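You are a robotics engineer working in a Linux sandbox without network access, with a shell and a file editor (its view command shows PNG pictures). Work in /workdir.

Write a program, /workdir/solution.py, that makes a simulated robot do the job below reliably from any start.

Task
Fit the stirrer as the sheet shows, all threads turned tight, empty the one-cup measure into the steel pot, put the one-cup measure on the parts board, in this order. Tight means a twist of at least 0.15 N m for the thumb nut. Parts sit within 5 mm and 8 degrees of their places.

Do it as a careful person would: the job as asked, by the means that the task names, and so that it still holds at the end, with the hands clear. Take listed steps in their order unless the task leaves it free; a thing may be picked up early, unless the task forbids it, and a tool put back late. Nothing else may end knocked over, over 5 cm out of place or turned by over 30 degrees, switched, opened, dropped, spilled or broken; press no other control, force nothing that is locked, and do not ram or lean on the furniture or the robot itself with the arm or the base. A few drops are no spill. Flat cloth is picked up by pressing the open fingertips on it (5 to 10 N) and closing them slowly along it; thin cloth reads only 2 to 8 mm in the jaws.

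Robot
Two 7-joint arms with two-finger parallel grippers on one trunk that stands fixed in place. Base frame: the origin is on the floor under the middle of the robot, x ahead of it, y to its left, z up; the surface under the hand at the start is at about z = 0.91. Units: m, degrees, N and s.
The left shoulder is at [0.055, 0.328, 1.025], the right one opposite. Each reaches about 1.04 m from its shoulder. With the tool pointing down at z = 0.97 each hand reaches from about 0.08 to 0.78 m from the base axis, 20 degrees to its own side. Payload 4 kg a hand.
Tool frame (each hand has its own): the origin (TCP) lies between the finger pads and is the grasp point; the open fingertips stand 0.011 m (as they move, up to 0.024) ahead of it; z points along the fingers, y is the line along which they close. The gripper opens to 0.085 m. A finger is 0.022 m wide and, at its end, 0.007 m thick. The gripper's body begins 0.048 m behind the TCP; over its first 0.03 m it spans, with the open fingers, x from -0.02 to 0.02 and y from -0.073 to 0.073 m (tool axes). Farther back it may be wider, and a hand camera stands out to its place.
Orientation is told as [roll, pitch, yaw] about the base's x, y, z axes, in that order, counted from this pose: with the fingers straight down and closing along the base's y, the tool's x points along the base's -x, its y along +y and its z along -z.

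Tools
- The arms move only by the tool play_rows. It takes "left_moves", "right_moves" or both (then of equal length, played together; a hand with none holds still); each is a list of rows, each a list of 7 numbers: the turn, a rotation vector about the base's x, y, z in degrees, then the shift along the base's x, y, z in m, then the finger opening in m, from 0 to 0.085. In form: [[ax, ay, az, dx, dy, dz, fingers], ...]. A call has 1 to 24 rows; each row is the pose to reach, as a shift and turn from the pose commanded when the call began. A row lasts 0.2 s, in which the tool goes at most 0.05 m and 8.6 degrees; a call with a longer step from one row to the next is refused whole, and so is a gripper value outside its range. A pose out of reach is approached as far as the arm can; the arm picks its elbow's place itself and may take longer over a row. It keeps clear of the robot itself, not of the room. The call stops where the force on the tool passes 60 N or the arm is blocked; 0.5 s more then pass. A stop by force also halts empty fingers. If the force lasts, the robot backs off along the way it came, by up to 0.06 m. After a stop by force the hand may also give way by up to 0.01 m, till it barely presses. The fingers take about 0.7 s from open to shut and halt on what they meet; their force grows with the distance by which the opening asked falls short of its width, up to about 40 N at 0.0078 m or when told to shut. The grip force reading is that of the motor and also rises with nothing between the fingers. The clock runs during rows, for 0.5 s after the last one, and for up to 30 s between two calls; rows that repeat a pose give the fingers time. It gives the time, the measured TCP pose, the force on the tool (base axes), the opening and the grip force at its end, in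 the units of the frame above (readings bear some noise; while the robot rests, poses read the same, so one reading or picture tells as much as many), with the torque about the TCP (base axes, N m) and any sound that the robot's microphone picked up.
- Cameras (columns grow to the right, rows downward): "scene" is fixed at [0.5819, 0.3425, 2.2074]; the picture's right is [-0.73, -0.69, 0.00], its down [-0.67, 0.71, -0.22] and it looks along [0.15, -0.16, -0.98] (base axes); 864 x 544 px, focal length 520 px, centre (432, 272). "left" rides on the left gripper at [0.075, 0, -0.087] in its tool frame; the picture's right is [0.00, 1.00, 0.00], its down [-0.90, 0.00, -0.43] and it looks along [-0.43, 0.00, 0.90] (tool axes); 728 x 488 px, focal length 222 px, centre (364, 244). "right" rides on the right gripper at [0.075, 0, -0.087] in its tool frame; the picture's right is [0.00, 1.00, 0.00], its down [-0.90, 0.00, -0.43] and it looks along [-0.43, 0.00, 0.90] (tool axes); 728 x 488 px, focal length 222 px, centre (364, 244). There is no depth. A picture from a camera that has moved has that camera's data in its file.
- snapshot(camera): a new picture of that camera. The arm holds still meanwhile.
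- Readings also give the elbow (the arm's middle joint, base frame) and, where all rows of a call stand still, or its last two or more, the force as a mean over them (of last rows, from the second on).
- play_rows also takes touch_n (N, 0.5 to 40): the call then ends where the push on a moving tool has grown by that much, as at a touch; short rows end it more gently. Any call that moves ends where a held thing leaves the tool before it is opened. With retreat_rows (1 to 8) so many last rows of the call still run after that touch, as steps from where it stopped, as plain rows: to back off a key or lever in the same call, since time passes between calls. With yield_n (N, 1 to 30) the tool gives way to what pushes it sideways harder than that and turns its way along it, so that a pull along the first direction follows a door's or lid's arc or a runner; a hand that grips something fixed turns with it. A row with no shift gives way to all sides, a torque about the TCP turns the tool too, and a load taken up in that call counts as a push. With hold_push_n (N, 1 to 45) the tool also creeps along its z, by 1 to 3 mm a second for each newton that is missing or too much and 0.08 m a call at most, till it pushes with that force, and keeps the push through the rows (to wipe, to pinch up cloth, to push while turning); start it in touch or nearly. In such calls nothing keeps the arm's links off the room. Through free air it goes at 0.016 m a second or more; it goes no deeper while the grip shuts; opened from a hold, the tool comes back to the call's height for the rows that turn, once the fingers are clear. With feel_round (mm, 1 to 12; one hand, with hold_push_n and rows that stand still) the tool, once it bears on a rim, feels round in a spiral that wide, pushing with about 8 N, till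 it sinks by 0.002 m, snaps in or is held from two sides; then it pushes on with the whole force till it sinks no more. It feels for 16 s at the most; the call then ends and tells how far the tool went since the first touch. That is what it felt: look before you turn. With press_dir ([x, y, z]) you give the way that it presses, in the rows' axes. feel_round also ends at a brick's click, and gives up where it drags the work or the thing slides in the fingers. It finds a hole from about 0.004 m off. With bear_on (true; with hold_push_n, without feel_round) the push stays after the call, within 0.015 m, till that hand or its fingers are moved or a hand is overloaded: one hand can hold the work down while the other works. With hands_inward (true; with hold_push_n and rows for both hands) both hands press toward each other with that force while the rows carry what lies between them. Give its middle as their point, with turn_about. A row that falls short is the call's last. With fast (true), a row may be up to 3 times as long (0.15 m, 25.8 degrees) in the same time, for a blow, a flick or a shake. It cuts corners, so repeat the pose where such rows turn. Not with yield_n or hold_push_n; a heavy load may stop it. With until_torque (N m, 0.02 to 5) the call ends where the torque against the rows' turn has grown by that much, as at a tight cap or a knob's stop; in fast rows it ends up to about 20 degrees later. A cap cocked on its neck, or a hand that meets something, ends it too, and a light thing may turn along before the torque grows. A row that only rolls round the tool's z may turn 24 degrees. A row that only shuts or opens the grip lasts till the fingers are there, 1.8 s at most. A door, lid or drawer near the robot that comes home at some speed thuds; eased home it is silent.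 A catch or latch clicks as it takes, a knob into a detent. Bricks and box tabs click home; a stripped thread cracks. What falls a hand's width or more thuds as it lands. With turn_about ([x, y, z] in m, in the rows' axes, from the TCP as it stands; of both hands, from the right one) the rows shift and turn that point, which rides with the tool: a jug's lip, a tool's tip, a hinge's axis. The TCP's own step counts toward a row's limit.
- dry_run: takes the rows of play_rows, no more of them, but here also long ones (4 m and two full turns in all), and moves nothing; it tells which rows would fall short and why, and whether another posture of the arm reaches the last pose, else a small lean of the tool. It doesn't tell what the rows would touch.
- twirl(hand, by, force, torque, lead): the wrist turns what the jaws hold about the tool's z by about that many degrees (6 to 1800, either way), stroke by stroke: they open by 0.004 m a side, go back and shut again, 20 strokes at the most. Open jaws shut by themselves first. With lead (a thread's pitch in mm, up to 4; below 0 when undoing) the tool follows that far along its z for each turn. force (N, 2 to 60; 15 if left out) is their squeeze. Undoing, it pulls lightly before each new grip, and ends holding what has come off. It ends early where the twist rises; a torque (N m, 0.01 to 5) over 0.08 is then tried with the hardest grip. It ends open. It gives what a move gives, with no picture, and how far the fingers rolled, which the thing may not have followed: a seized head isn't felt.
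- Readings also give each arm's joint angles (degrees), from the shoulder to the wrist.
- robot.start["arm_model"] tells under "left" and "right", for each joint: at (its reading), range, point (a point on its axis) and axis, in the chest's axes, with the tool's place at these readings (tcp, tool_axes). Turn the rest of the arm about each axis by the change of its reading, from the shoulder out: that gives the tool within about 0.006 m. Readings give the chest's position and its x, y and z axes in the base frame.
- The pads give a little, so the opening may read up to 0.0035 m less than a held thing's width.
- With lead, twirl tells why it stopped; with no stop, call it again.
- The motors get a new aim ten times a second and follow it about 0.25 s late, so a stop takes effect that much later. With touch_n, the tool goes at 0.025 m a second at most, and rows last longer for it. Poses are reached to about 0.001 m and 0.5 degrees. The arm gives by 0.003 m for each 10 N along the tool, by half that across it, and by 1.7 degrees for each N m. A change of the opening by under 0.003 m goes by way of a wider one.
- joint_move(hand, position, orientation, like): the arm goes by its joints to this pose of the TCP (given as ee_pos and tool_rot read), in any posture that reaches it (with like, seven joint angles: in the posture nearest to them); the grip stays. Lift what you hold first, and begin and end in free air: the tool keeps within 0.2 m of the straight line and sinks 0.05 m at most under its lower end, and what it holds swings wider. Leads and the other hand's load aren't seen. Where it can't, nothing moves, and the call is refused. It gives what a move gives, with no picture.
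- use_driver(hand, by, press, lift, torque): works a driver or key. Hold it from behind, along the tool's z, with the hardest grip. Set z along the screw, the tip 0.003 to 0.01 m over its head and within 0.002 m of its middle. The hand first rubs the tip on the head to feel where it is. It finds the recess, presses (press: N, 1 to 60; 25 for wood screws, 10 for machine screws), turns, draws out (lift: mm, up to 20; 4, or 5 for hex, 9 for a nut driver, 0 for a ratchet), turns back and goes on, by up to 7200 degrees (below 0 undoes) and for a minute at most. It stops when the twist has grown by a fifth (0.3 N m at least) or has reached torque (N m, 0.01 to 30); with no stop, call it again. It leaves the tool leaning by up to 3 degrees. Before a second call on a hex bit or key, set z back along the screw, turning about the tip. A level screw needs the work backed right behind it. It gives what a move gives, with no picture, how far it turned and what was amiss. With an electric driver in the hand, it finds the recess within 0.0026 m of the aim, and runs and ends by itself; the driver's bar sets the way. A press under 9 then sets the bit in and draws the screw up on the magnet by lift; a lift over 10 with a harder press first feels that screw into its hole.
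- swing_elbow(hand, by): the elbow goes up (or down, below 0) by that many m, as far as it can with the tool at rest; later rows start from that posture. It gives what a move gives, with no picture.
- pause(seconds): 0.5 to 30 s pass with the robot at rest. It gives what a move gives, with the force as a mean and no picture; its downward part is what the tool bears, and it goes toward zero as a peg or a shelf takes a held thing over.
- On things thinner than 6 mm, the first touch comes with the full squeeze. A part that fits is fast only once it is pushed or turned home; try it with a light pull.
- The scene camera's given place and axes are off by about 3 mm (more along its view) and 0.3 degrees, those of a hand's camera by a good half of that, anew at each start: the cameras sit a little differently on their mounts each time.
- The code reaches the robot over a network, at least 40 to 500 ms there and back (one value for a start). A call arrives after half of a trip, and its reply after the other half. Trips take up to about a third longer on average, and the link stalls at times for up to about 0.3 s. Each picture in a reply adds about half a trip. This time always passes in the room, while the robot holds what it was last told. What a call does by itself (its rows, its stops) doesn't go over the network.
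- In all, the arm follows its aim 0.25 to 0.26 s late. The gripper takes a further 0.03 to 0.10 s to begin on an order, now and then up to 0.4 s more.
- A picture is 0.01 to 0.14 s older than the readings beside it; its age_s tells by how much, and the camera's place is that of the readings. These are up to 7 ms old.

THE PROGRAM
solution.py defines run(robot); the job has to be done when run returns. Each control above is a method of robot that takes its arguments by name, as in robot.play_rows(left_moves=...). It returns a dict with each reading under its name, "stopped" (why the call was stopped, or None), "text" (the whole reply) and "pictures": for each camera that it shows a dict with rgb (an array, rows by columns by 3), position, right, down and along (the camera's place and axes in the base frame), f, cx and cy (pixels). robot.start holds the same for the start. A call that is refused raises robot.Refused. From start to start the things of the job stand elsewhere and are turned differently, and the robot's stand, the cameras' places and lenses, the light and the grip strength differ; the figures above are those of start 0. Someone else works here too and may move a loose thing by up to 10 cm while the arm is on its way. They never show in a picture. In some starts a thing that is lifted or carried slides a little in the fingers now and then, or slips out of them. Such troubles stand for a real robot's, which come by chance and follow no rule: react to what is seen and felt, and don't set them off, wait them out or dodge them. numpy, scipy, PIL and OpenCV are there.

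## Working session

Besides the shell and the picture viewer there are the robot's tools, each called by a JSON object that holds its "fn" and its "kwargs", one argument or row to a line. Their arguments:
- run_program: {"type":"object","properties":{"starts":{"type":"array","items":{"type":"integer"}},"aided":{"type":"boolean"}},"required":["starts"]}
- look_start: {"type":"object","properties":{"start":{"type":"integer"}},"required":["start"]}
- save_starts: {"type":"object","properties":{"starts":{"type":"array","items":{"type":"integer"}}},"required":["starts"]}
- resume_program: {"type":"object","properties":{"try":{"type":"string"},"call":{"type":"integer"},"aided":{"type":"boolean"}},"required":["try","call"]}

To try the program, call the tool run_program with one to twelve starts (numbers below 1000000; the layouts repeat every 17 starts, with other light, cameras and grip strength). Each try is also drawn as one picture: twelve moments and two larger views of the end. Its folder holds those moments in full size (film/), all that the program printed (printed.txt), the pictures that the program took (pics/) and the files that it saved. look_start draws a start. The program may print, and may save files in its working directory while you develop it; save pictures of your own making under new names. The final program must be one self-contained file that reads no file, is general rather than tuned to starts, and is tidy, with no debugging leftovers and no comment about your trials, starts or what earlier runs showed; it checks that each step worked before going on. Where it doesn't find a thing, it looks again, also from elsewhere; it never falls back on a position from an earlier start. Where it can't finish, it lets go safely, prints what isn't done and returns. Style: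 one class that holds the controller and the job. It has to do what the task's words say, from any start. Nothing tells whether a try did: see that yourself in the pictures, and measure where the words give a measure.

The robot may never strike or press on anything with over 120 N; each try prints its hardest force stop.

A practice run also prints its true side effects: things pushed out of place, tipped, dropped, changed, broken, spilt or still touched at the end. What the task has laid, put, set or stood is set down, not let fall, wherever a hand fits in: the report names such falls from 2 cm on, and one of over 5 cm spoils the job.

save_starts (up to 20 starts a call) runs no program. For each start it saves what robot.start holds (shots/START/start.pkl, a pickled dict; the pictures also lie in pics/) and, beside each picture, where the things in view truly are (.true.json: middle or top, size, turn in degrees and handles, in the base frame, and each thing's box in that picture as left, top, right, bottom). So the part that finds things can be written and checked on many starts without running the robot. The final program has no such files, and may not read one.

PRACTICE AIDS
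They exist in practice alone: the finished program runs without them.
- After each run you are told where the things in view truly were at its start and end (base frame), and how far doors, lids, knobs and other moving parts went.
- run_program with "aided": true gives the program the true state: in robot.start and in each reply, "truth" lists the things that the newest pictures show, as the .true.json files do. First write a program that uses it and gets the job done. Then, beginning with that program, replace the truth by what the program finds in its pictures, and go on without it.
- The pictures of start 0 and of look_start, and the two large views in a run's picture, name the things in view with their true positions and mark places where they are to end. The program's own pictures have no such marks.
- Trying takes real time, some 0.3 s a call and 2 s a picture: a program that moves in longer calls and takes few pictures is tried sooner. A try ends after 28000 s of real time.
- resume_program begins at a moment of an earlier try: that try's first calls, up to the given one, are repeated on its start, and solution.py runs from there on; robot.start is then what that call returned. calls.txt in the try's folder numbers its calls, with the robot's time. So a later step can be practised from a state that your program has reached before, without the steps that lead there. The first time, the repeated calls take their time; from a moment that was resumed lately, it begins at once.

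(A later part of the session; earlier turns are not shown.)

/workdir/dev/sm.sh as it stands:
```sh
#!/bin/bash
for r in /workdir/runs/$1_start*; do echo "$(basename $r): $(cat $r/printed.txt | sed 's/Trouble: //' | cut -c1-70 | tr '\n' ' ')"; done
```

{"fn": "run_program", "kwargs": {
  "starts": [278,279,280,281,282,283,284,285,286,287,288,289]
}}

```text
start 278: the program ran to its end; ended at 762 s after 320 calls; force stops 0; side effects: none; picture: runs/068_start278/film.png
truly, at the start (base frame, m): stirring paddle middle [0.47, 0.031, 0.992], turned -42.0 degrees; stirrer bridge middle [0.549, -0.163, 0.934], turned -87.0 degrees; crank arm middle [0.424, -0.109, 0.94], turned -79.0 degrees; milk thermometer middle [0.454, -0.262, 0.98], turned -87.0 degrees; thumb nut middle [0.445, -0.19, 0.926], turned -87.0 degrees; one-cup measure middle [0.459, 0.221, 0.936], turned -5.0 degrees; steel pot middle [0.761, 0.166, 1.0], turned -64.0 degrees; parts board top [0.475, -0.094, 0.918], turned -87.0 degrees; parts board middle [0.475, -0.094, 0.939], turned -87.0 degrees; kitchen scale tare button middle [0.624, 0.48, 0.929], slid to -0.0 (shut 0.0, open 0.002); glass measuring jug middle [0.707, -0.223, 0.968], turned -78.0 degrees; top left drawer unit drawer middle [0.572, 0.322, 0.779], slid to 0.0 (shut 0.0, open 0.475); black pot trivet middle [0.72, 0.25, 0.919], turned -90.0 degrees; short wooden spoon middle [0.71, 0.412, 0.918], turned 0.0 degrees; kitchen scale middle [0.71, 0.535, 0.919], turned -90.0 degrees
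truly, at the end (base frame, m): stirring paddle middle [0.723, 0.248, 1.007], turned -62.0 degrees; stirrer bridge middle [0.723, 0.248, 1.046], turned 26.0 degrees; crank arm middle [0.733, 0.228, 1.085], turned -64.0 degrees; milk thermometer middle [0.794, 0.282, 1.014], turned -41.0 degrees; thumb nut middle [0.723, 0.248, 1.079], turned -7.0 degrees; one-cup measure middle [0.465, -0.011, 0.944], turned 108.0 degrees; steel pot middle [0.762, 0.165, 1.0], turned -64.0 degrees; parts board top [0.475, -0.094, 0.918], turned -87.0 degrees; parts board middle [0.475, -0.094, 0.939], turned -87.0 degrees; orange bottle cap middle [0.743, -0.627, 1.085], turned 178.0 degrees; milk bottle cap middle [0.799, -0.098, 1.158], turned -90.0 degrees; glass milk bottle middle [0.799, -0.098, 1.036], turned -90.0 degrees; lid middle [0.703, -0.885, 1.141], turned -152.0 degrees; small milk bottle middle [0.743, -0.627, 1.0], turned 178.0 degrees; glass measuring jug middle [0.707, -0.223, 0.968], turned -78.0 degrees; orange bottle cap middle [0.79, -0.566, 1.085], turned -128.0 degrees
truly, parts that move: kitchen scale tare button slides from 0 (shut) to 2 (open) mm: -0 at the start, -0 to -0 on the way, -0 at the end; top left drawer unit drawer slides from 0 (shut) to 475 (open) mm: 0 at the start, 0 to 0 on the way, 0 at the end; dial turns from 0 (shut) to 355 (open) degrees: 0 at the start, 0 to 0 on the way, 0 at the end
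Done.

start 279: the program ran to its end; ended at 700 s after 297 calls; force stops 0; side effects: none; picture: runs/068_start279/film.png
truly, at the start (base frame, m): stirring paddle middle [0.403, 0.083, 0.992], turned -45.0 degrees; stirrer bridge middle [0.473, -0.114, 0.934], turned -90.0 degrees; crank arm middle [0.351, -0.055, 0.94], turned -82.0 degrees; milk thermometer middle [0.374, -0.209, 0.98], turned -90.0 degrees; thumb nut middle [0.368, -0.137, 0.926], turned -90.0 degrees; one-cup measure middle [0.404, 0.341, 0.936], turned 68.0 degrees; steel pot middle [0.711, 0.116, 1.0], turned -64.0 degrees; parts board top [0.403, -0.042, 0.918], turned -90.0 degrees; kitchen scale tare button middle [0.574, 0.43, 0.929], slid to -0.0 (shut 0.0, open 0.002); glass measuring jug middle [0.657, -0.273, 0.968], turned -78.0 degrees; parts board middle [0.403, -0.042, 0.939], turned -90.0 degrees; short wooden spoon middle [0.66, 0.362, 0.918], turned 0.0 degrees; kitchen scale middle [0.66, 0.485, 0.919], turned -90.0 degrees; black pot trivet middle [0.67, 0.2, 0.919], turned -90.0 degrees; top left drawer unit drawer middle [0.522, 0.272, 0.779], slid to 0.0 (shut 0.0, open 0.475); milk bottle cap middle [0.749, -0.148, 1.158], turned -90.0 degrees
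truly, at the end (base frame, m): stirrer bridge middle [0.671, 0.201, 1.046], turned 26.0 degrees; crank arm middle [0.681, 0.18, 1.085], turned -64.0 degrees; milk thermometer middle [0.744, 0.235, 1.014], turned -47.0 degrees; thumb nut middle [0.67, 0.201, 1.079], turned -18.0 degrees; one-cup measure middle [0.395, 0.044, 0.944], turned 105.0 degrees; steel pot middle [0.712, 0.115, 1.0], turned -64.0 degrees; parts board top [0.403, -0.042, 0.918], turned -90.0 degrees; parts board middle [0.403, -0.042, 0.939], turned -90.0 degrees; orange bottle cap middle [0.693, -0.677, 1.085], turned 178.0 degrees; orange bottle cap middle [0.74, -0.616, 1.085], turned -128.0 degrees; small milk bottle middle [0.693, -0.677, 1.0], turned 178.0 degrees; small milk bottle middle [0.74, -0.616, 1.0], turned -128.0 degrees; lid middle [0.653, -0.935, 1.141], turned -152.0 degrees; cream carton middle [0.653, -0.935, 1.026], turned -152.0 degrees; short whisk middle [0.77, -0.022, 0.937], turned 2.0 degrees; milk bottle cap middle [0.749, -0.148, 1.158], turned -90.0 degrees
truly, parts that move: kitchen scale tare button slides from 0 (shut) to 2 (open) mm: -0 at the start, -0 to -0 on the way, -0 at the end; top left drawer unit drawer slides from 0 (shut) to 475 (open) mm: 0 at the start, 0 to 0 on the way, 0 at the end; dial turns from 0 (shut) to 355 (open) degrees: 0 at the start, 0 to 0 on the way, 0 at the end; cooker oven dial turns from 0 (shut) to 260 (open) degrees: 0 at the start, 0 to 0 on the way, 0 at the end
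Done.

start 280: the program ran to its end; ended at 736 s after 285 calls; force stops 0; side effects: none; picture: runs/068_start280/film.png
truly, at the start (base frame, m): stirring paddle middle [0.452, -0.109, 0.992], turned -44.0 degrees; stirrer bridge middle [0.525, -0.305, 0.934], turned -89.0 degrees; crank arm middle [0.403, -0.248, 0.94], turned -81.0 degrees; milk thermometer middle [0.428, -0.401, 0.98], turned -89.0 degrees; thumb nut middle [0.421, -0.329, 0.926], turned -89.0 degrees; one-cup measure middle [0.469, 0.145, 0.936], turned 15.0 degrees; steel pot middle [0.761, 0.016, 1.0], turned -64.0 degrees; parts board top [0.454, -0.234, 0.918], turned -89.0 degrees; parts board middle [0.454, -0.234, 0.939], turned -89.0 degrees; kitchen scale tare button middle [0.624, 0.33, 0.929], slid to -0.0 (shut 0.0, open 0.002); glass measuring jug middle [0.707, -0.373, 0.968], turned -78.0 degrees; cooker oven dial middle [0.34, 0.58, 0.833], turned to 0.0 degrees (shut 0.0, open 260.0); kitchen scale middle [0.71, 0.385, 0.919], turned -90.0 degrees; short wooden spoon middle [0.71, 0.262, 0.918], turned 0.0 degrees; top left drawer unit drawer middle [0.572, 0.172, 0.779], slid to 0.0 (shut 0.0, open 0.475); milk bottle cap middle [0.799, -0.248, 1.158], turned -90.0 degrees
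truly, at the end (base frame, m): stirring paddle middle [0.721, 0.099, 1.007], turned -62.0 degrees; stirrer bridge middle [0.722, 0.099, 1.046], turned 25.0 degrees; crank arm middle [0.732, 0.079, 1.085], turned -63.0 degrees; milk thermometer middle [0.794, 0.132, 1.014], turned -54.0 degrees; thumb nut middle [0.721, 0.099, 1.079], turned -23.0 degrees; one-cup measure middle [0.446, -0.139, 0.944], turned 106.0 degrees; steel pot middle [0.762, 0.015, 1.0], turned -64.0 degrees; parts board top [0.454, -0.234, 0.918], turned -89.0 degrees; parts board middle [0.454, -0.234, 0.939], turned -89.0 degrees; orange bottle cap middle [0.743, -0.777, 1.085], turned 178.0 degrees; milk bottle cap middle [0.799, -0.248, 1.158], turned -90.0 degrees; orange bottle cap middle [0.79, -0.716, 1.085], turned -128.0 degrees; glass milk bottle middle [0.799, -0.248, 1.036], turned -90.0 degrees; small milk bottle middle [0.743, -0.777, 1.0], turned 178.0 degrees; short whisk middle [0.82, -0.122, 0.937], turned 2.0 degrees; glass measuring jug middle [0.707, -0.373, 0.968], turned -78.0 degrees
truly, parts that move: kitchen scale tare button slides from 0 (shut) to 2 (open) mm: -0 at the start, -0 to -0 on the way, -0 at the end; cooker oven dial turns from 0 (shut) to 260 (open) degrees: 0 at the start, 0 to 0 on the way, 0 at the end; top left drawer unit drawer slides from 0 (shut) to 475 (open) mm: 0 at the start, 0 to 0 on the way, 0 at the end; dial turns from 0 (shut) to 355 (open) degrees: 0 at the start, 0 to 0 on the way, 0 at the end
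Done.

start 281: the program ran to its end; ended at 844 s after 368 calls; force stops 0; side effects: none; picture: runs/068_start281/film.png
truly, at the start (base frame, m): stirring paddle middle [0.465, 0.077, 0.992], turned -42.0 degrees; stirrer bridge middle [0.545, -0.116, 0.934], turned -87.0 degrees; crank arm middle [0.421, -0.064, 0.94], turned -79.0 degrees; milk thermometer middle [0.451, -0.216, 0.98], turned -87.0 degrees; thumb nut middle [0.441, -0.145, 0.926], turned -87.0 degrees; one-cup measure middle [0.481, 0.32, 0.936], turned -128.0 degrees; steel pot middle [0.761, 0.166, 1.0], turned -64.0 degrees; parts board top [0.472, -0.048, 0.918], turned -87.0 degrees; kitchen scale tare button middle [0.624, 0.48, 0.929], slid to -0.0 (shut 0.0, open 0.002); parts board middle [0.472, -0.048, 0.939], turned -87.0 degrees; glass measuring jug middle [0.707, -0.223, 0.968], turned -78.0 degrees; top left drawer unit drawer middle [0.572, 0.322, 0.779], slid to 0.0 (shut 0.0, open 0.475); black pot trivet middle [0.72, 0.25, 0.919], turned -90.0 degrees; short wooden spoon middle [0.71, 0.412, 0.918], turned 0.0 degrees; kitchen scale middle [0.71, 0.535, 0.919], turned -90.0 degrees
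truly, at the end (base frame, m): stirring paddle middle [0.72, 0.25, 1.007], turned -61.0 degrees; stirrer bridge middle [0.72, 0.249, 1.046], turned 27.0 degrees; crank arm middle [0.731, 0.229, 1.085], turned -63.0 degrees; milk thermometer middle [0.791, 0.285, 1.014], turned -41.0 degrees; thumb nut middle [0.72, 0.25, 1.079], turned -23.0 degrees; one-cup measure middle [0.453, 0.034, 0.944], turned 108.0 degrees; steel pot middle [0.762, 0.165, 1.0], turned -64.0 degrees; parts board top [0.472, -0.048, 0.918], turned -87.0 degrees; parts board middle [0.472, -0.048, 0.939], turned -87.0 degrees; orange bottle cap middle [0.743, -0.627, 1.085], turned 178.0 degrees; lid middle [0.703, -0.885, 1.141], turned -152.0 degrees; small milk bottle middle [0.743, -0.627, 1.0], turned 178.0 degrees; milk bottle cap middle [0.799, -0.098, 1.158], turned -90.0 degrees; orange bottle cap middle [0.79, -0.566, 1.085], turned -128.0 degrees; glass milk bottle middle [0.799, -0.098, 1.036], turned -90.0 degrees; cream carton middle [0.703, -0.885, 1.026], turned -152.0 degrees
truly, parts that move: kitchen scale tare button slides from 0 (shut) to 2 (open) mm: -0 at the start, -0 to -0 on the way, -0 at the end; top left drawer unit drawer slides from 0 (shut) to 475 (open) mm: 0 at the start, 0 to 0 on the way, 0 at the end; dial turns from 0 (shut) to 355 (open) degrees: 0 at the start, 0 to 0 on the way, 0 at the end
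Trouble: the nut does not go into its place.
Done.

start 282: the program ran to its end; ended at 673 s after 295 calls; force stops 0; side effects: none; picture: runs/068_start282/film.png
truly, at the start (base frame, m): stirring paddle middle [0.459, 0.025, 0.992], turned -44.0 degrees; stirrer bridge middle [0.531, -0.172, 0.934], turned -89.0 degrees; crank arm middle [0.408, -0.114, 0.94], turned -81.0 degrees; milk thermometer middle [0.433, -0.267, 0.98], turned -89.0 degrees; thumb nut middle [0.426, -0.196, 0.926], turned -89.0 degrees; one-cup measure middle [0.437, 0.307, 0.936], turned 25.0 degrees; steel pot middle [0.761, 0.116, 1.0], turned -64.0 degrees; parts board top [0.46, -0.1, 0.918], turned -89.0 degrees; parts board middle [0.46, -0.1, 0.939], turned -89.0 degrees; kitchen scale tare button middle [0.624, 0.43, 0.929], slid to -0.0 (shut 0.0, open 0.002); glass measuring jug middle [0.707, -0.273, 0.968], turned -78.0 degrees; top left drawer unit drawer middle [0.572, 0.272, 0.779], slid to 0.0 (shut 0.0, open 0.475); short wooden spoon middle [0.71, 0.362, 0.918], turned 0.0 degrees; kitchen scale middle [0.71, 0.485, 0.919], turned -90.0 degrees; black pot trivet middle [0.72, 0.2, 0.919], turned -90.0 degrees
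truly, at the end (base frame, m): stirrer bridge middle [0.719, 0.199, 1.046], turned 28.0 degrees; crank arm middle [0.73, 0.179, 1.085], turned -62.0 degrees; milk thermometer middle [0.79, 0.237, 1.014], turned -47.0 degrees; thumb nut middle [0.719, 0.199, 1.079], turned -17.0 degrees; one-cup measure middle [0.445, -0.002, 0.944], turned 108.0 degrees; steel pot middle [0.762, 0.115, 1.0], turned -64.0 degrees; parts board top [0.46, -0.1, 0.918], turned -89.0 degrees; parts board middle [0.46, -0.1, 0.939], turned -89.0 degrees; orange bottle cap middle [0.743, -0.677, 1.085], turned 178.0 degrees; small milk bottle middle [0.743, -0.677, 1.0], turned 178.0 degrees; orange bottle cap middle [0.79, -0.616, 1.085], turned -128.0 degrees; milk bottle cap middle [0.799, -0.148, 1.158], turned -90.0 degrees; lid middle [0.703, -0.935, 1.141], turned -152.0 degrees; glass milk bottle middle [0.799, -0.148, 1.036], turned -90.0 degrees; short whisk middle [0.82, -0.022, 0.937], turned 2.0 degrees; small milk bottle middle [0.79, -0.616, 1.0], turned -128.0 degrees
truly, parts that move: kitchen scale tare button slides from 0 (shut) to 2 (open) mm: -0 at the start, -0 to -0 on the way, -0 at the end; top left drawer unit drawer slides from 0 (shut) to 475 (open) mm: 0 at the start, 0 to 0 on the way, 0 at the end; dial turns from 0 (shut) to 355 (open) degrees: 0 at the start, 0 to 0 on the way, 0 at the end; cooker oven dial turns from 0 (shut) to 260 (open) degrees: 0 at the start, 0 to 0 on the way, 0 at the end
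Trouble: the crank left the fingers.
Done.

start 283: the program ran to its end; ended at 644 s after 272 calls; force stops 0; side effects: none; picture: runs/068_start283/film.png
truly, at the start (base frame, m): stirring paddle middle [0.524, 0.161, 0.992], turned -43.0 degrees; stirrer bridge middle [0.6, -0.034, 0.934], turned -88.0 degrees; crank arm middle [0.476, 0.022, 0.94], turned -80.0 degrees; milk thermometer middle [0.504, -0.131, 0.98], turned -88.0 degrees; thumb nut middle [0.495, -0.06, 0.926], turned -88.0 degrees; one-cup measure middle [0.524, 0.437, 0.936], turned 112.0 degrees; steel pot middle [0.811, 0.216, 1.0], turned -64.0 degrees; parts board top [0.528, 0.036, 0.918], turned -88.0 degrees; parts board middle [0.528, 0.036, 0.939], turned -88.0 degrees; kitchen scale tare button middle [0.674, 0.53, 0.929], slid to -0.0 (shut 0.0, open 0.002); top left drawer unit drawer middle [0.622, 0.372, 0.779], slid to 0.0 (shut 0.0, open 0.475); glass measuring jug middle [0.757, -0.173, 0.968], turned -78.0 degrees; black pot trivet middle [0.77, 0.3, 0.919], turned -90.0 degrees
truly, at the end (base frame, m): stirrer bridge middle [0.771, 0.298, 1.046], turned 26.0 degrees; crank arm middle [0.782, 0.278, 1.085], turned -64.0 degrees; milk thermometer middle [0.843, 0.333, 1.014], turned -38.0 degrees; thumb nut middle [0.771, 0.299, 1.079], turned -7.0 degrees; one-cup measure middle [0.514, 0.125, 0.944], turned 107.0 degrees; steel pot middle [0.812, 0.215, 1.0], turned -64.0 degrees; parts board top [0.528, 0.036, 0.918], turned -88.0 degrees; parts board middle [0.528, 0.036, 0.939], turned -88.0 degrees; lid middle [0.753, -0.835, 1.141], turned -152.0 degrees; orange bottle cap middle [0.793, -0.577, 1.085], turned 178.0 degrees;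 milk bottle cap middle [0.849, -0.048, 1.158], turned -90.0 degrees; short whisk middle [0.87, 0.078, 0.937], turned 2.0 degrees; glass milk bottle middle [0.849, -0.048, 1.036], turned -90.0 degrees; cream carton middle [0.753, -0.835, 1.026], turned -152.0 degrees; small milk bottle middle [0.793, -0.577, 1.0], turned 178.0 degrees; orange bottle cap middle [0.84, -0.516, 1.085], turned -128.0 degrees
truly, parts that move: kitchen scale tare button slides from 0 (shut) to 2 (open) mm: -0 at the start, -0 to -0 on the way, -0 at the end; top left drawer unit drawer slides from 0 (shut) to 475 (open) mm: 0 at the start, 0 to 0 on the way, 0 at the end; dial turns from 0 (shut) to 355 (open) degrees: 0 at the start, 0 to 0 on the way, 0 at the end; cooker oven dial turns from 0 (shut) to 260 (open) degrees: 0 at the start, 0 to 0 on the way, 0 at the end
Done.

start 284: the program ran to its end; ended at 702 s after 285 calls; force stops 0; side effects: none; picture: runs/068_start284/film.png
truly, at the start (base frame, m): stirring paddle middle [0.461, -0.002, 0.992], turned -43.0 degrees; stirrer bridge middle [0.536, -0.197, 0.934], turned -88.0 degrees; crank arm middle [0.413, -0.142, 0.94], turned -80.0 degrees; milk thermometer middle [0.441, -0.294, 0.98], turned -88.0 degrees; thumb nut middle [0.432, -0.223, 0.926], turned -88.0 degrees; one-cup measure middle [0.441, 0.224, 0.936], turned -10.0 degrees; steel pot middle [0.761, 0.116, 1.0], turned -64.0 degrees; parts board top [0.465, -0.127, 0.918], turned -88.0 degrees; parts board middle [0.465, -0.127, 0.939], turned -88.0 degrees; kitchen scale tare button middle [0.624, 0.43, 0.929], slid to -0.0 (shut 0.0, open 0.002); glass measuring jug middle [0.707, -0.273, 0.968], turned -78.0 degrees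; top left drawer unit drawer middle [0.572, 0.272, 0.779], slid to 0.0 (shut 0.0, open 0.475); short wooden spoon middle [0.71, 0.362, 0.918], turned 0.0 degrees; kitchen scale middle [0.71, 0.485, 0.919], turned -90.0 degrees; black pot trivet middle [0.72, 0.2, 0.919], turned -90.0 degrees
truly, at the end (base frame, m): stirring paddle middle [0.721, 0.2, 1.007], turned -63.0 degrees; stirrer bridge middle [0.722, 0.199, 1.046], turned 26.0 degrees; crank arm middle [0.732, 0.179, 1.085], turned -63.0 degrees; milk thermometer middle [0.793, 0.235, 1.014], turned -41.0 degrees; thumb nut middle [0.721, 0.2, 1.079], turned -16.0 degrees; one-cup measure middle [0.454, -0.024, 0.944], turned 107.0 degrees; steel pot middle [0.762, 0.115, 1.0], turned -64.0 degrees; parts board top [0.465, -0.127, 0.918], turned -88.0 degrees; parts board middle [0.465, -0.127, 0.939], turned -88.0 degrees; orange bottle cap middle [0.743, -0.677, 1.085], turned 178.0 degrees; milk bottle cap middle [0.799, -0.148, 1.158], turned -90.0 degrees; small milk bottle middle [0.743, -0.677, 1.0], turned 178.0 degrees; orange bottle cap middle [0.79, -0.616, 1.085], turned -128.0 degrees; glass milk bottle middle [0.799, -0.148, 1.036], turned -90.0 degrees; short whisk middle [0.82, -0.022, 0.937], turned 2.0 degrees; lid middle [0.703, -0.935, 1.141], turned -152.0 degrees
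truly, parts that move: kitchen scale tare button slides from 0 (shut) to 2 (open) mm: -0 at the start, -0 to -0 on the way, -0 at the end; top left drawer unit drawer slides from 0 (shut) to 475 (open) mm: 0 at the start, 0 to 0 on the way, 0 at the end; dial turns from 0 (shut) to 355 (open) degrees: 0 at the start, 0 to 0 on the way, 0 at the end
Done.

start 285: the program ran to its end; ended at 694 s after 269 calls; force stops 0; side effects: none; picture: runs/068_start285/film.png
truly, at the start (base frame, m): stirring paddle middle [0.458, 0.064, 0.992], turned -46.0 degrees; stirrer bridge middle [0.525, -0.134, 0.934], turned -91.0 degrees; crank arm middle [0.404, -0.073, 0.94], turned -83.0 degrees; milk thermometer middle [0.425, -0.227, 0.98], turned -91.0 degrees; thumb nut middle [0.42, -0.155, 0.926], turned -91.0 degrees; one-cup measure middle [0.5, 0.33, 0.936], turned 89.0 degrees; steel pot middle [0.761, 0.166, 1.0], turned -64.0 degrees; parts board top [0.456, -0.061, 0.918], turned -91.0 degrees; parts board middle [0.456, -0.061, 0.939], turned -91.0 degrees; kitchen scale tare button middle [0.624, 0.48, 0.929], slid to -0.0 (shut 0.0, open 0.002); glass measuring jug middle [0.707, -0.223, 0.968], turned -78.0 degrees; top left drawer unit drawer middle [0.572, 0.322, 0.779], slid to 0.0 (shut 0.0, open 0.475); black pot trivet middle [0.72, 0.25, 0.919], turned -90.0 degrees; short wooden spoon middle [0.71, 0.412, 0.918], turned 0.0 degrees; kitchen scale middle [0.71, 0.535, 0.919], turned -90.0 degrees
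truly, at the end (base frame, m): stirring paddle middle [0.721, 0.251, 1.007], turned -64.0 degrees; stirrer bridge middle [0.722, 0.25, 1.046], turned 26.0 degrees; crank arm middle [0.732, 0.23, 1.085], turned -64.0 degrees; milk thermometer middle [0.794, 0.284, 1.014], turned -45.0 degrees; thumb nut middle [0.721, 0.251, 1.079], turned -12.0 degrees; one-cup measure middle [0.441, 0.034, 0.944], turned 104.0 degrees; steel pot middle [0.762, 0.165, 1.0], turned -64.0 degrees; parts board top [0.456, -0.061, 0.918], turned -91.0 degrees; parts board middle [0.456, -0.061, 0.939], turned -91.0 degrees; orange bottle cap middle [0.743, -0.627, 1.085], turned 178.0 degrees; lid middle [0.703, -0.885, 1.141], turned -152.0 degrees; small milk bottle middle [0.743, -0.627, 1.0], turned 178.0 degrees; orange bottle cap middle [0.79, -0.566, 1.085], turned -128.0 degrees; milk bottle cap middle [0.799, -0.098, 1.158], turned -90.0 degrees; cream carton middle [0.703, -0.885, 1.026], turned -152.0 degrees; glass milk bottle middle [0.799, -0.098, 1.036], turned -90.0 degrees
truly, parts that move: kitchen scale tare button slides from 0 (shut) to 2 (open) mm: -0 at the start, -0 to -0 on the way, -0 at the end; top left drawer unit drawer slides from 0 (shut) to 475 (open) mm: 0 at the start, 0 to 0 on the way, 0 at the end; dial turns from 0 (shut) to 355 (open) degrees: 0 at the start, 0 to 0 on the way, 0 at the end
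Done.

start 286: the program ran to its end; ended at 648 s after 288 calls; force stops 0; side effects: none; picture: runs/068_start286/film.png
truly, at the start (base frame, m): stirring paddle middle [0.511, -0.099, 0.992], turned -46.0 degrees; stirrer bridge middle [0.576, -0.298, 0.934], turned -91.0 degrees; crank arm middle [0.455, -0.236, 0.94], turned -83.0 degrees; milk thermometer middle [0.475, -0.39, 0.98], turned -91.0 degrees; thumb nut middle [0.47, -0.318, 0.926], turned -91.0 degrees; one-cup measure middle [0.53, 0.211, 0.936], turned -120.0 degrees; steel pot middle [0.811, 0.016, 1.0], turned -64.0 degrees; parts board top [0.508, -0.224, 0.918], turned -91.0 degrees; parts board middle [0.508, -0.224, 0.939], turned -91.0 degrees; kitchen scale tare button middle [0.674, 0.33, 0.929], slid to -0.0 (shut 0.0, open 0.002); cooker oven dial middle [0.39, 0.58, 0.833], turned to 0.0 degrees (shut 0.0, open 260.0); glass measuring jug middle [0.757, -0.373, 0.968], turned -78.0 degrees; kitchen scale middle [0.76, 0.385, 0.919], turned -90.0 degrees
truly, at the end (base frame, m): stirrer bridge middle [0.77, 0.101, 1.046], turned 27.0 degrees; crank arm middle [0.781, 0.08, 1.085], turned -63.0 degrees; milk thermometer middle [0.841, 0.137, 1.014], turned -55.0 degrees; thumb nut middle [0.77, 0.101, 1.079], turned -21.0 degrees; one-cup measure middle [0.497, -0.126, 0.944], turned 104.0 degrees; steel pot middle [0.811, 0.015, 1.0], turned -64.0 degrees; parts board top [0.508, -0.224, 0.918], turned -91.0 degrees; parts board middle [0.508, -0.224, 0.939], turned -91.0 degrees; milk bottle cap middle [0.849, -0.248, 1.158], turned -90.0 degrees; glass milk bottle middle [0.849, -0.248, 1.036], turned -90.0 degrees; orange bottle cap middle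 [0.793, -0.777, 1.085], turned 178.0 degrees; short whisk middle [0.87, -0.122, 0.937], turned 2.0 degrees; glass measuring jug middle [0.757, -0.373, 0.968], turned -78.0 degrees; orange bottle cap middle [0.84, -0.716, 1.085], turned -128.0 degrees; small milk bottle middle [0.793, -0.777, 1.0], turned 178.0 degrees
truly, parts that move: kitchen scale tare button slides from 0 (shut) to 2 (open) mm: -0 at the start, -0 to -0 on the way, -0 at the end; cooker oven dial turns from 0 (shut) to 260 (open) degrees: 0 at the start, 0 to 0 on the way, 0 at the end; top left drawer unit drawer slides from 0 (shut) to 475 (open) mm: 0 at the start, 0 to 0 on the way, 0 at the end; dial turns from 0 (shut) to 355 (open) degrees: 0 at the start, 0 to 0 on the way, 0 at the end
Done.

start 287: the program ran to its end; ended at 688 s after 269 calls; force stops 0; side effects: none; picture: runs/068_start287/film.png
truly, at the start (base frame, m): stirring paddle middle [0.562, -0.033, 0.992], turned -43.0 degrees; stirrer bridge middle [0.638, -0.228, 0.934], turned -88.0 degrees; crank arm middle [0.514, -0.173, 0.94], turned -80.0 degrees; milk thermometer middle [0.542, -0.326, 0.98], turned -88.0 degrees; thumb nut middle [0.534, -0.254, 0.926], turned -88.0 degrees; one-cup measure middle [0.552, 0.246, 0.936], turned -134.0 degrees; steel pot middle [0.861, 0.066, 1.0], turned -64.0 degrees; parts board top [0.566, -0.158, 0.918], turned -88.0 degrees; parts board middle [0.566, -0.158, 0.939], turned -88.0 degrees; kitchen scale tare button middle [0.724, 0.38, 0.929], slid to -0.0 (shut 0.0, open 0.002); cooker oven dial middle [0.44, 0.63, 0.833], turned to 0.0 degrees (shut 0.0, open 260.0)
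truly, at the end (base frame, m): stirring paddle middle [0.819, 0.148, 1.007], turned -63.0 degrees; stirrer bridge middle [0.82, 0.148, 1.046], turned 28.0 degrees; crank arm middle [0.829, 0.128, 1.085], turned -64.0 degrees; milk thermometer middle [0.89, 0.186, 1.014], turned -49.0 degrees; thumb nut middle [0.819, 0.148, 1.079], turned -18.0 degrees; one-cup measure middle [0.549, -0.067, 0.944], turned 107.0 degrees; steel pot middle [0.861, 0.065, 1.0], turned -64.0 degrees; parts board top [0.566, -0.158, 0.918], turned -88.0 degrees; parts board middle [0.566, -0.158, 0.939], turned -88.0 degrees; milk bottle cap middle [0.899, -0.198, 1.158], turned -90.0 degrees; glass milk bottle middle [0.899, -0.198, 1.036], turned -90.0 degrees; short whisk middle [0.92, -0.072, 0.937], turned 2.0 degrees; glass measuring jug middle [0.807, -0.323, 0.968], turned -78.0 degrees; orange bottle cap middle [0.843, -0.727, 1.085], turned 178.0 degrees
truly, parts that move: kitchen scale tare button slides from 0 (shut) to 2 (open) mm: -0 at the start, -0 to -0 on the way, -0 at the end; cooker oven dial turns from 0 (shut) to 260 (open) degrees: 0 at the start, 0 to 0 on the way, 0 at the end; dial turns from 0 (shut) to 355 (open) degrees: 0 at the start, 0 to 0 on the way, 0 at the end; top left drawer unit drawer slides from 0 (shut) to 475 (open) mm: 0 at the start, 0 to 0 on the way, 0 at the end; second left drawer unit drawer slides from 0 (shut) to 475 (open) mm: 0 at the start, 0 to 0 on the way, 0 at the end
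Done.

start 288: the program ran to its end; ended at 787 s after 292 calls; force stops 0; side effects: none; picture: runs/068_start288/film.png
truly, at the start (base frame, m): stirring paddle middle [0.553, 0.043, 0.992], turned -45.0 degrees; stirrer bridge middle [0.625, -0.153, 0.934], turned -90.0 degrees; crank arm middle [0.503, -0.095, 0.94], turned -82.0 degrees; milk thermometer middle [0.527, -0.248, 0.98], turned -90.0 degrees; thumb nut middle [0.52, -0.177, 0.926], turned -90.0 degrees; one-cup measure middle [0.555, 0.357, 0.936], turned -129.0 degrees; steel pot middle [0.861, 0.166, 1.0], turned -64.0 degrees; parts board top [0.554, -0.082, 0.918], turned -90.0 degrees; parts board middle [0.554, -0.082, 0.939], turned -90.0 degrees; kitchen scale tare button middle [0.724, 0.48, 0.929], slid to -0.0 (shut 0.0, open 0.002)
truly, at the end (base frame, m): stirring paddle middle [0.821, 0.25, 1.007], turned -62.0 degrees; stirrer bridge middle [0.82, 0.25, 1.046], turned 27.0 degrees; crank arm middle [0.831, 0.229, 1.085], turned -63.0 degrees; milk thermometer middle [0.89, 0.286, 1.014], turned -39.0 degrees; thumb nut middle [0.821, 0.25, 1.079], turned -7.0 degrees; one-cup measure middle [0.54, 0.025, 0.944], turned 106.0 degrees; steel pot middle [0.861, 0.165, 1.0], turned -64.0 degrees; parts board top [0.554, -0.082, 0.918], turned -90.0 degrees; parts board middle [0.554, -0.082, 0.939], turned -90.0 degrees; milk bottle cap middle [0.899, -0.098, 1.158], turned -90.0 degrees; glass milk bottle middle [0.899, -0.098, 1.036], turned -90.0 degrees; short whisk middle [0.92, 0.028, 0.937], turned 2.0 degrees; glass measuring jug middle [0.807, -0.223, 0.968], turned -78.0 degrees; orange bottle cap middle [0.843, -0.627, 1.085], turned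 178.0 degrees
truly, parts that move: kitchen scale tare button slides from 0 (shut) to 2 (open) mm: -0 at the start, -0 to -0 on the way, -0 at the end; dial turns from 0 (shut) to 355 (open) degrees: 0 at the start, 0 to 0 on the way, 0 at the end; top left drawer unit drawer slides from 0 (shut) to 475 (open) mm: 0 at the start, 0 to 0 on the way, 0 at the end; second left drawer unit drawer slides from 0 (shut) to 475 (open) mm: 0 at the start, 0 to 0 on the way, 0 at the end; cooker oven dial turns from 0 (shut) to 260 (open) degrees: 0 at the start, 0 to 0 on the way, 0 at the end
Trouble: the cup left the fingers.
Done.

start 289: the program ran to its end; ended at 699 s after 301 calls; force stops 0; side effects: none; picture: runs/068_start289/film.png
truly, at the start (base frame, m): stirring paddle middle [0.516, -0.01, 0.992], turned -48.0 degrees; stirrer bridge middle [0.576, -0.21, 0.934], turned -93.0 degrees; crank arm middle [0.458, -0.146, 0.94], turned -85.0 degrees; milk thermometer middle [0.474, -0.3, 0.98], turned -93.0 degrees; thumb nut middle [0.471, -0.228, 0.926], turned -93.0 degrees; one-cup measure middle [0.479, 0.244, 0.936], turned 26.0 degrees; steel pot middle [0.811, 0.066, 1.0], turned -64.0 degrees; parts board top [0.51, -0.135, 0.918], turned -93.0 degrees; parts board middle [0.51, -0.135, 0.939], turned -93.0 degrees; kitchen scale tare button middle [0.674, 0.38, 0.929], slid to -0.0 (shut 0.0, open 0.002); cooker oven dial middle [0.39, 0.63, 0.833], turned to 0.0 degrees (shut 0.0, open 260.0); glass measuring jug middle [0.757, -0.323, 0.968], turned -78.0 degrees; top left drawer unit drawer middle [0.622, 0.222, 0.779], slid to 0.0 (shut 0.0, open 0.475); kitchen scale middle [0.76, 0.435, 0.919], turned -90.0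 degrees
truly, at the end (base frame, m): stirrer bridge middle [0.773, 0.148, 1.046], turned 27.0 degrees; crank arm middle [0.783, 0.128, 1.085], turned -63.0 degrees; milk thermometer middle [0.843, 0.185, 1.014], turned -53.0 degrees; thumb nut middle [0.772, 0.149, 1.079], turned -17.0 degrees; one-cup measure middle [0.507, -0.039, 0.944], turned 102.0 degrees; steel pot middle [0.812, 0.065, 1.0], turned -64.0 degrees; parts board top [0.51, -0.135, 0.918], turned -93.0 degrees; parts board middle [0.51, -0.135, 0.939], turned -93.0 degrees; milk bottle cap middle [0.849, -0.198, 1.158], turned -90.0 degrees; orange bottle cap middle [0.793, -0.727, 1.085], turned 178.0 degrees; short whisk middle [0.87, -0.072, 0.937], turned 2.0 degrees; glass milk bottle middle [0.849, -0.198, 1.036], turned -90.0 degrees; small milk bottle middle [0.793, -0.727, 1.0], turned 178.0 degrees; orange bottle cap middle [0.84, -0.666, 1.085], turned -128.0 degrees; glass measuring jug middle [0.757, -0.323, 0.968], turned -78.0 degrees
truly, parts that move: kitchen scale tare button slides from 0 (shut) to 2 (open) mm: -0 at the start, -0 to -0 on the way, -0 at the end; cooker oven dial turns from 0 (shut) to 260 (open) degrees: 0 at the start, 0 to 0 on the way, 0 at the end; top left drawer unit drawer slides from 0 (shut) to 475 (open) mm: 0 at the start, 0 to 0 on the way, 0 at the end; dial turns from 0 (shut) to 355 (open) degrees: 0 at the start, 0 to 0 on the way, 0 at the end
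Done.
```

```bash
cd /workdir; cmp solution.py runs/068_start281/solution.py && echo "solution.py = tried version"; dev/sm.sh 068; ls runs/068_start281 runs/068_start281/film; head -5 runs/068_start281/calls.txt | cut -c1-200; grep -n -i "thud\|click\|crack" runs/068_start*/calls.txt | cut -c1-160 | head -20
```

```text
solution.py = tried version
068_start278: Done. 
068_start279: Done. 
068_start280: Done. 
068_start281: the nut does not go into its place. Done. 
068_start282: the crank left the fingers. Done. 
068_start283: Done. 
068_start284: Done. 
068_start285: Done. 
068_start286: Done. 
068_start287: Done. 
068_start288: the cup left the fingers. Done. 
068_start289: Done. 
runs/068_start281:
calls.txt
film
film.png
pics
printed.txt
solution.py

runs/068_start281/film:
00_0s.png
01_36s.png
02_75s.png
03_113s.png
04_165s.png
05_215s.png
06_304s.png
07_376s.png
08_526s.png
09_658s.png
10_825s.png
11_844s.png
1 1.2 s play_rows
2 12.7 s joint_move
3 20.5 s joint_move
4 22.3 s play_rows
5 22.5 s snapshot
```

View /workdir/runs/068_start288/film.png

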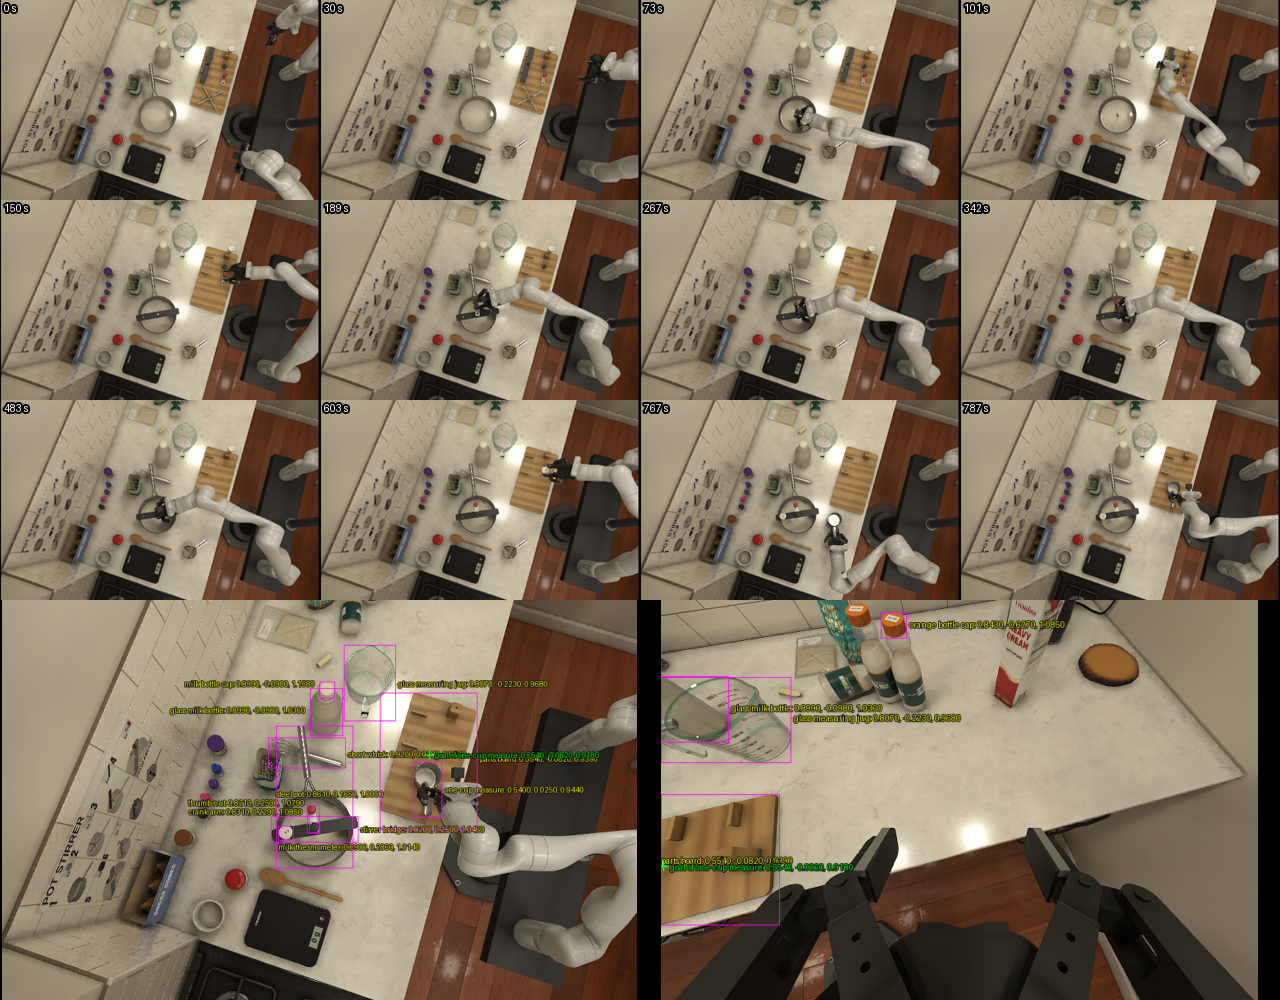

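View /workdir/runs/068_start281/film.png

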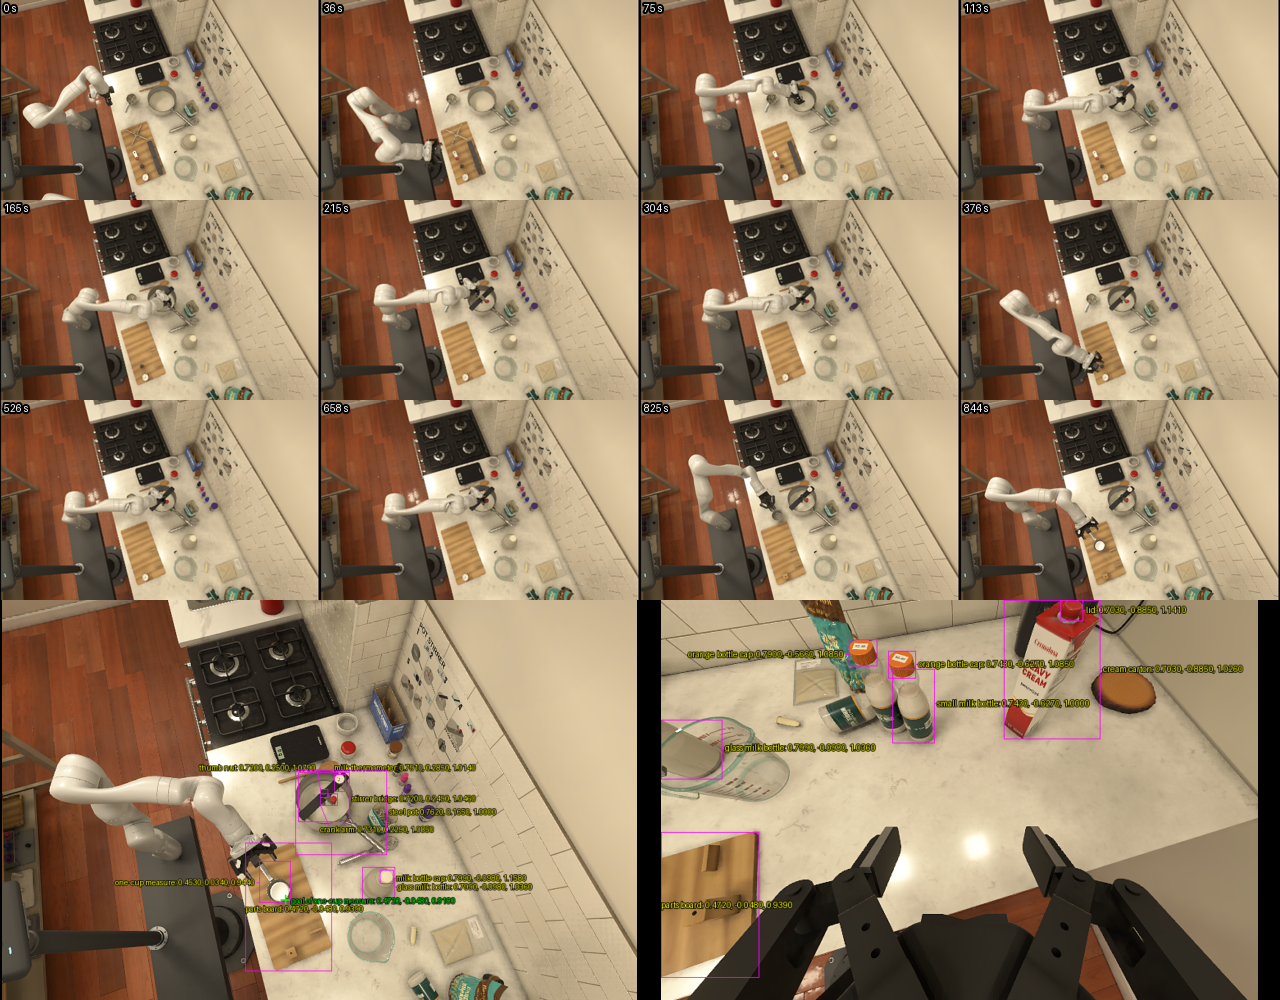

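```bash
cd /workdir; python - <<'EOF'
import glob, cv2, numpy as np
ims=[]
for r in sorted(glob.glob('runs/068_start*')):
    f=sorted(glob.glob(r+'/pics/*left*.png')+glob.glob(r+'/pics/*left*.jpg'))[-1]
    im=cv2.imread(f)[60:400,190:540].copy()
    cv2.putText(im,r[-3:],(5,22),0,0.8,(0,255,255),2); ims.append(im)
cv2.imwrite('dev/cups068.png',np.vstack([np.hstack(ims[i:i+4]) for i in (0,4,8)]))
# start: pot middle, bridge xy yaw, nut xy, crank yaw, thermometer xy
D={278:((.762,.165),(.723,.248,26),(.723,.248),-64,(.794,.282)),279:((.712,.115),(.671,.201,26),(.67,.201),-64,(.744,.235)),
280:((.762,.015),(.722,.099,25),(.721,.099),-63,(.794,.132)),281:((.762,.165),(.72,.249,27),(.72,.25),-63,(.791,.285)),
282:((.762,.115),(.719,.199,28),(.719,.199),-62,(.79,.237)),283:((.812,.215),(.771,.298,26),(.771,.299),-64,(.843,.333)),
284:((.762,.115),(.722,.199,26),(.721,.2),-63,(.793,.235)),285:((.762,.165),(.722,.25,26),(.721,.251),-64,(.794,.284)),
286:((.811,.015),(.77,.101,27),(.77,.101),-63,(.841,.137)),287:((.861,.065),(.82,.148,28),(.819,.148),-64,(.89,.186)),
288:((.861,.165),(.82,.25,27),(.821,.25),-63,(.89,.286)),289:((.812,.065),(.773,.148,27),(.772,.149),-63,(.843,.185))}
for k,(p,b,n,c,t) in D.items():
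    C=np.array(p)+[-.0414,.0849]; H=C+.08*np.array([np.cos(np.radians(26)),np.sin(np.radians(26))])
    print(k,'bridge %.1f mm %+d deg, nut %.1f mm, crank %+d deg, thermometer %.1f mm'%(1e3*np.linalg.norm(b[:2]-C),b[2]-26,1e3*np.linalg.norm(n-C),c+64,1e3*np.linalg.norm(t-H)))
EOF
```

```text
278 bridge 3.1 mm +0 deg, nut 3.1 mm, crank +0 deg, thermometer 3.3 mm
279 bridge 1.2 mm +0 deg, nut 1.3 mm, crank +0 deg, thermometer 1.5 mm
280 bridge 1.7 mm -1 deg, nut 1.0 mm, crank +1 deg, thermometer 3.3 mm
281 bridge 1.1 mm +1 deg, nut 0.6 mm, crank +1 deg, thermometer 1.5 mm
282 bridge 1.8 mm +2 deg, nut 1.8 mm, crank +2 deg, thermometer 3.2 mm
283 bridge 1.9 mm +0 deg, nut 1.0 mm, crank +0 deg, thermometer 2.0 mm
284 bridge 1.7 mm +0 deg, nut 0.4 mm, crank +1 deg, thermometer 0.5 mm
285 bridge 1.4 mm +0 deg, nut 1.2 mm, crank +0 deg, thermometer 1.8 mm
286 bridge 1.2 mm +1 deg, nut 1.2 mm, crank +1 deg, thermometer 2.1 mm
287 bridge 1.9 mm +2 deg, nut 2.0 mm, crank +0 deg, thermometer 1.8 mm
288 bridge 0.4 mm +1 deg, nut 1.4 mm, crank +1 deg, thermometer 1.8 mm
289 bridge 3.1 mm +1 deg, nut 1.7 mm, crank +1 deg, thermometer 0.5 mm
```

View /workdir/dev/cups068.png

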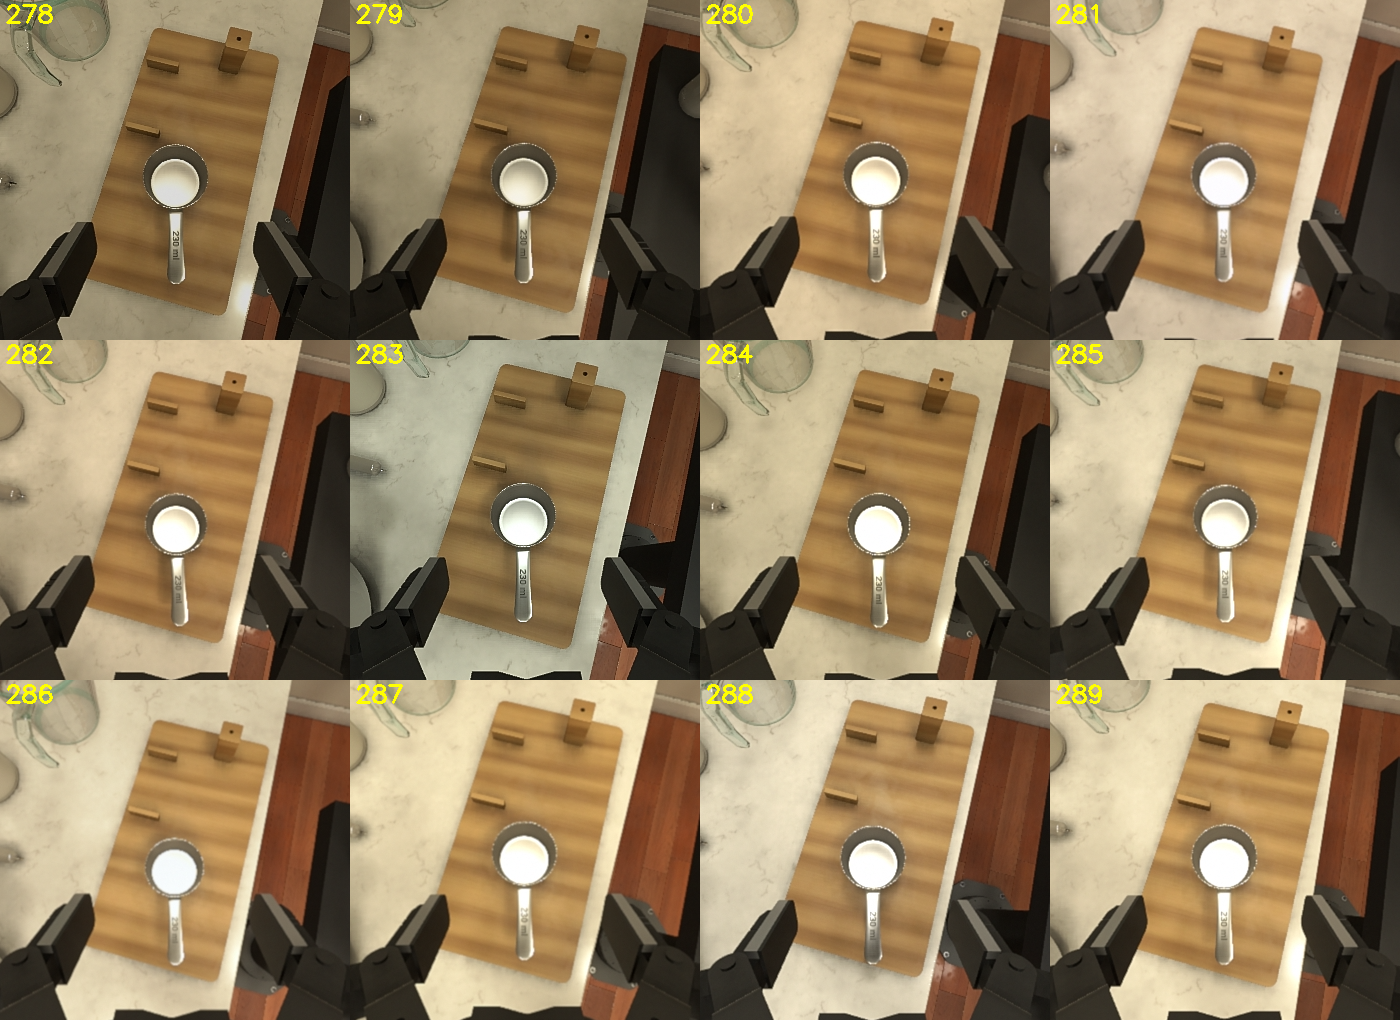

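```bash
cd /workdir; for r in runs/068_start*; do cmp -s solution.py $r/solution.py || echo "differs $r"; done; python -m py_compile solution.py && echo compiles; grep -nE "^(import|from|class|def run)" solution.py; grep -nE "print\(|truth|pickle|\bopen\(|imwrite|imread|TODO|debug|self\.note" solution.py
```

```text
compiles
7:from contextlib import suppress
9:import cv2
10:import numpy as np
11:from scipy.spatial.transform import Rotation
162:class StirrerJob:
1173:def run(robot):
1141:                print(f"Trouble: {trouble}.")
1170:        print("Not done: " + "; ".join(words for _, words in steps) + "." if steps else "Done.")
```

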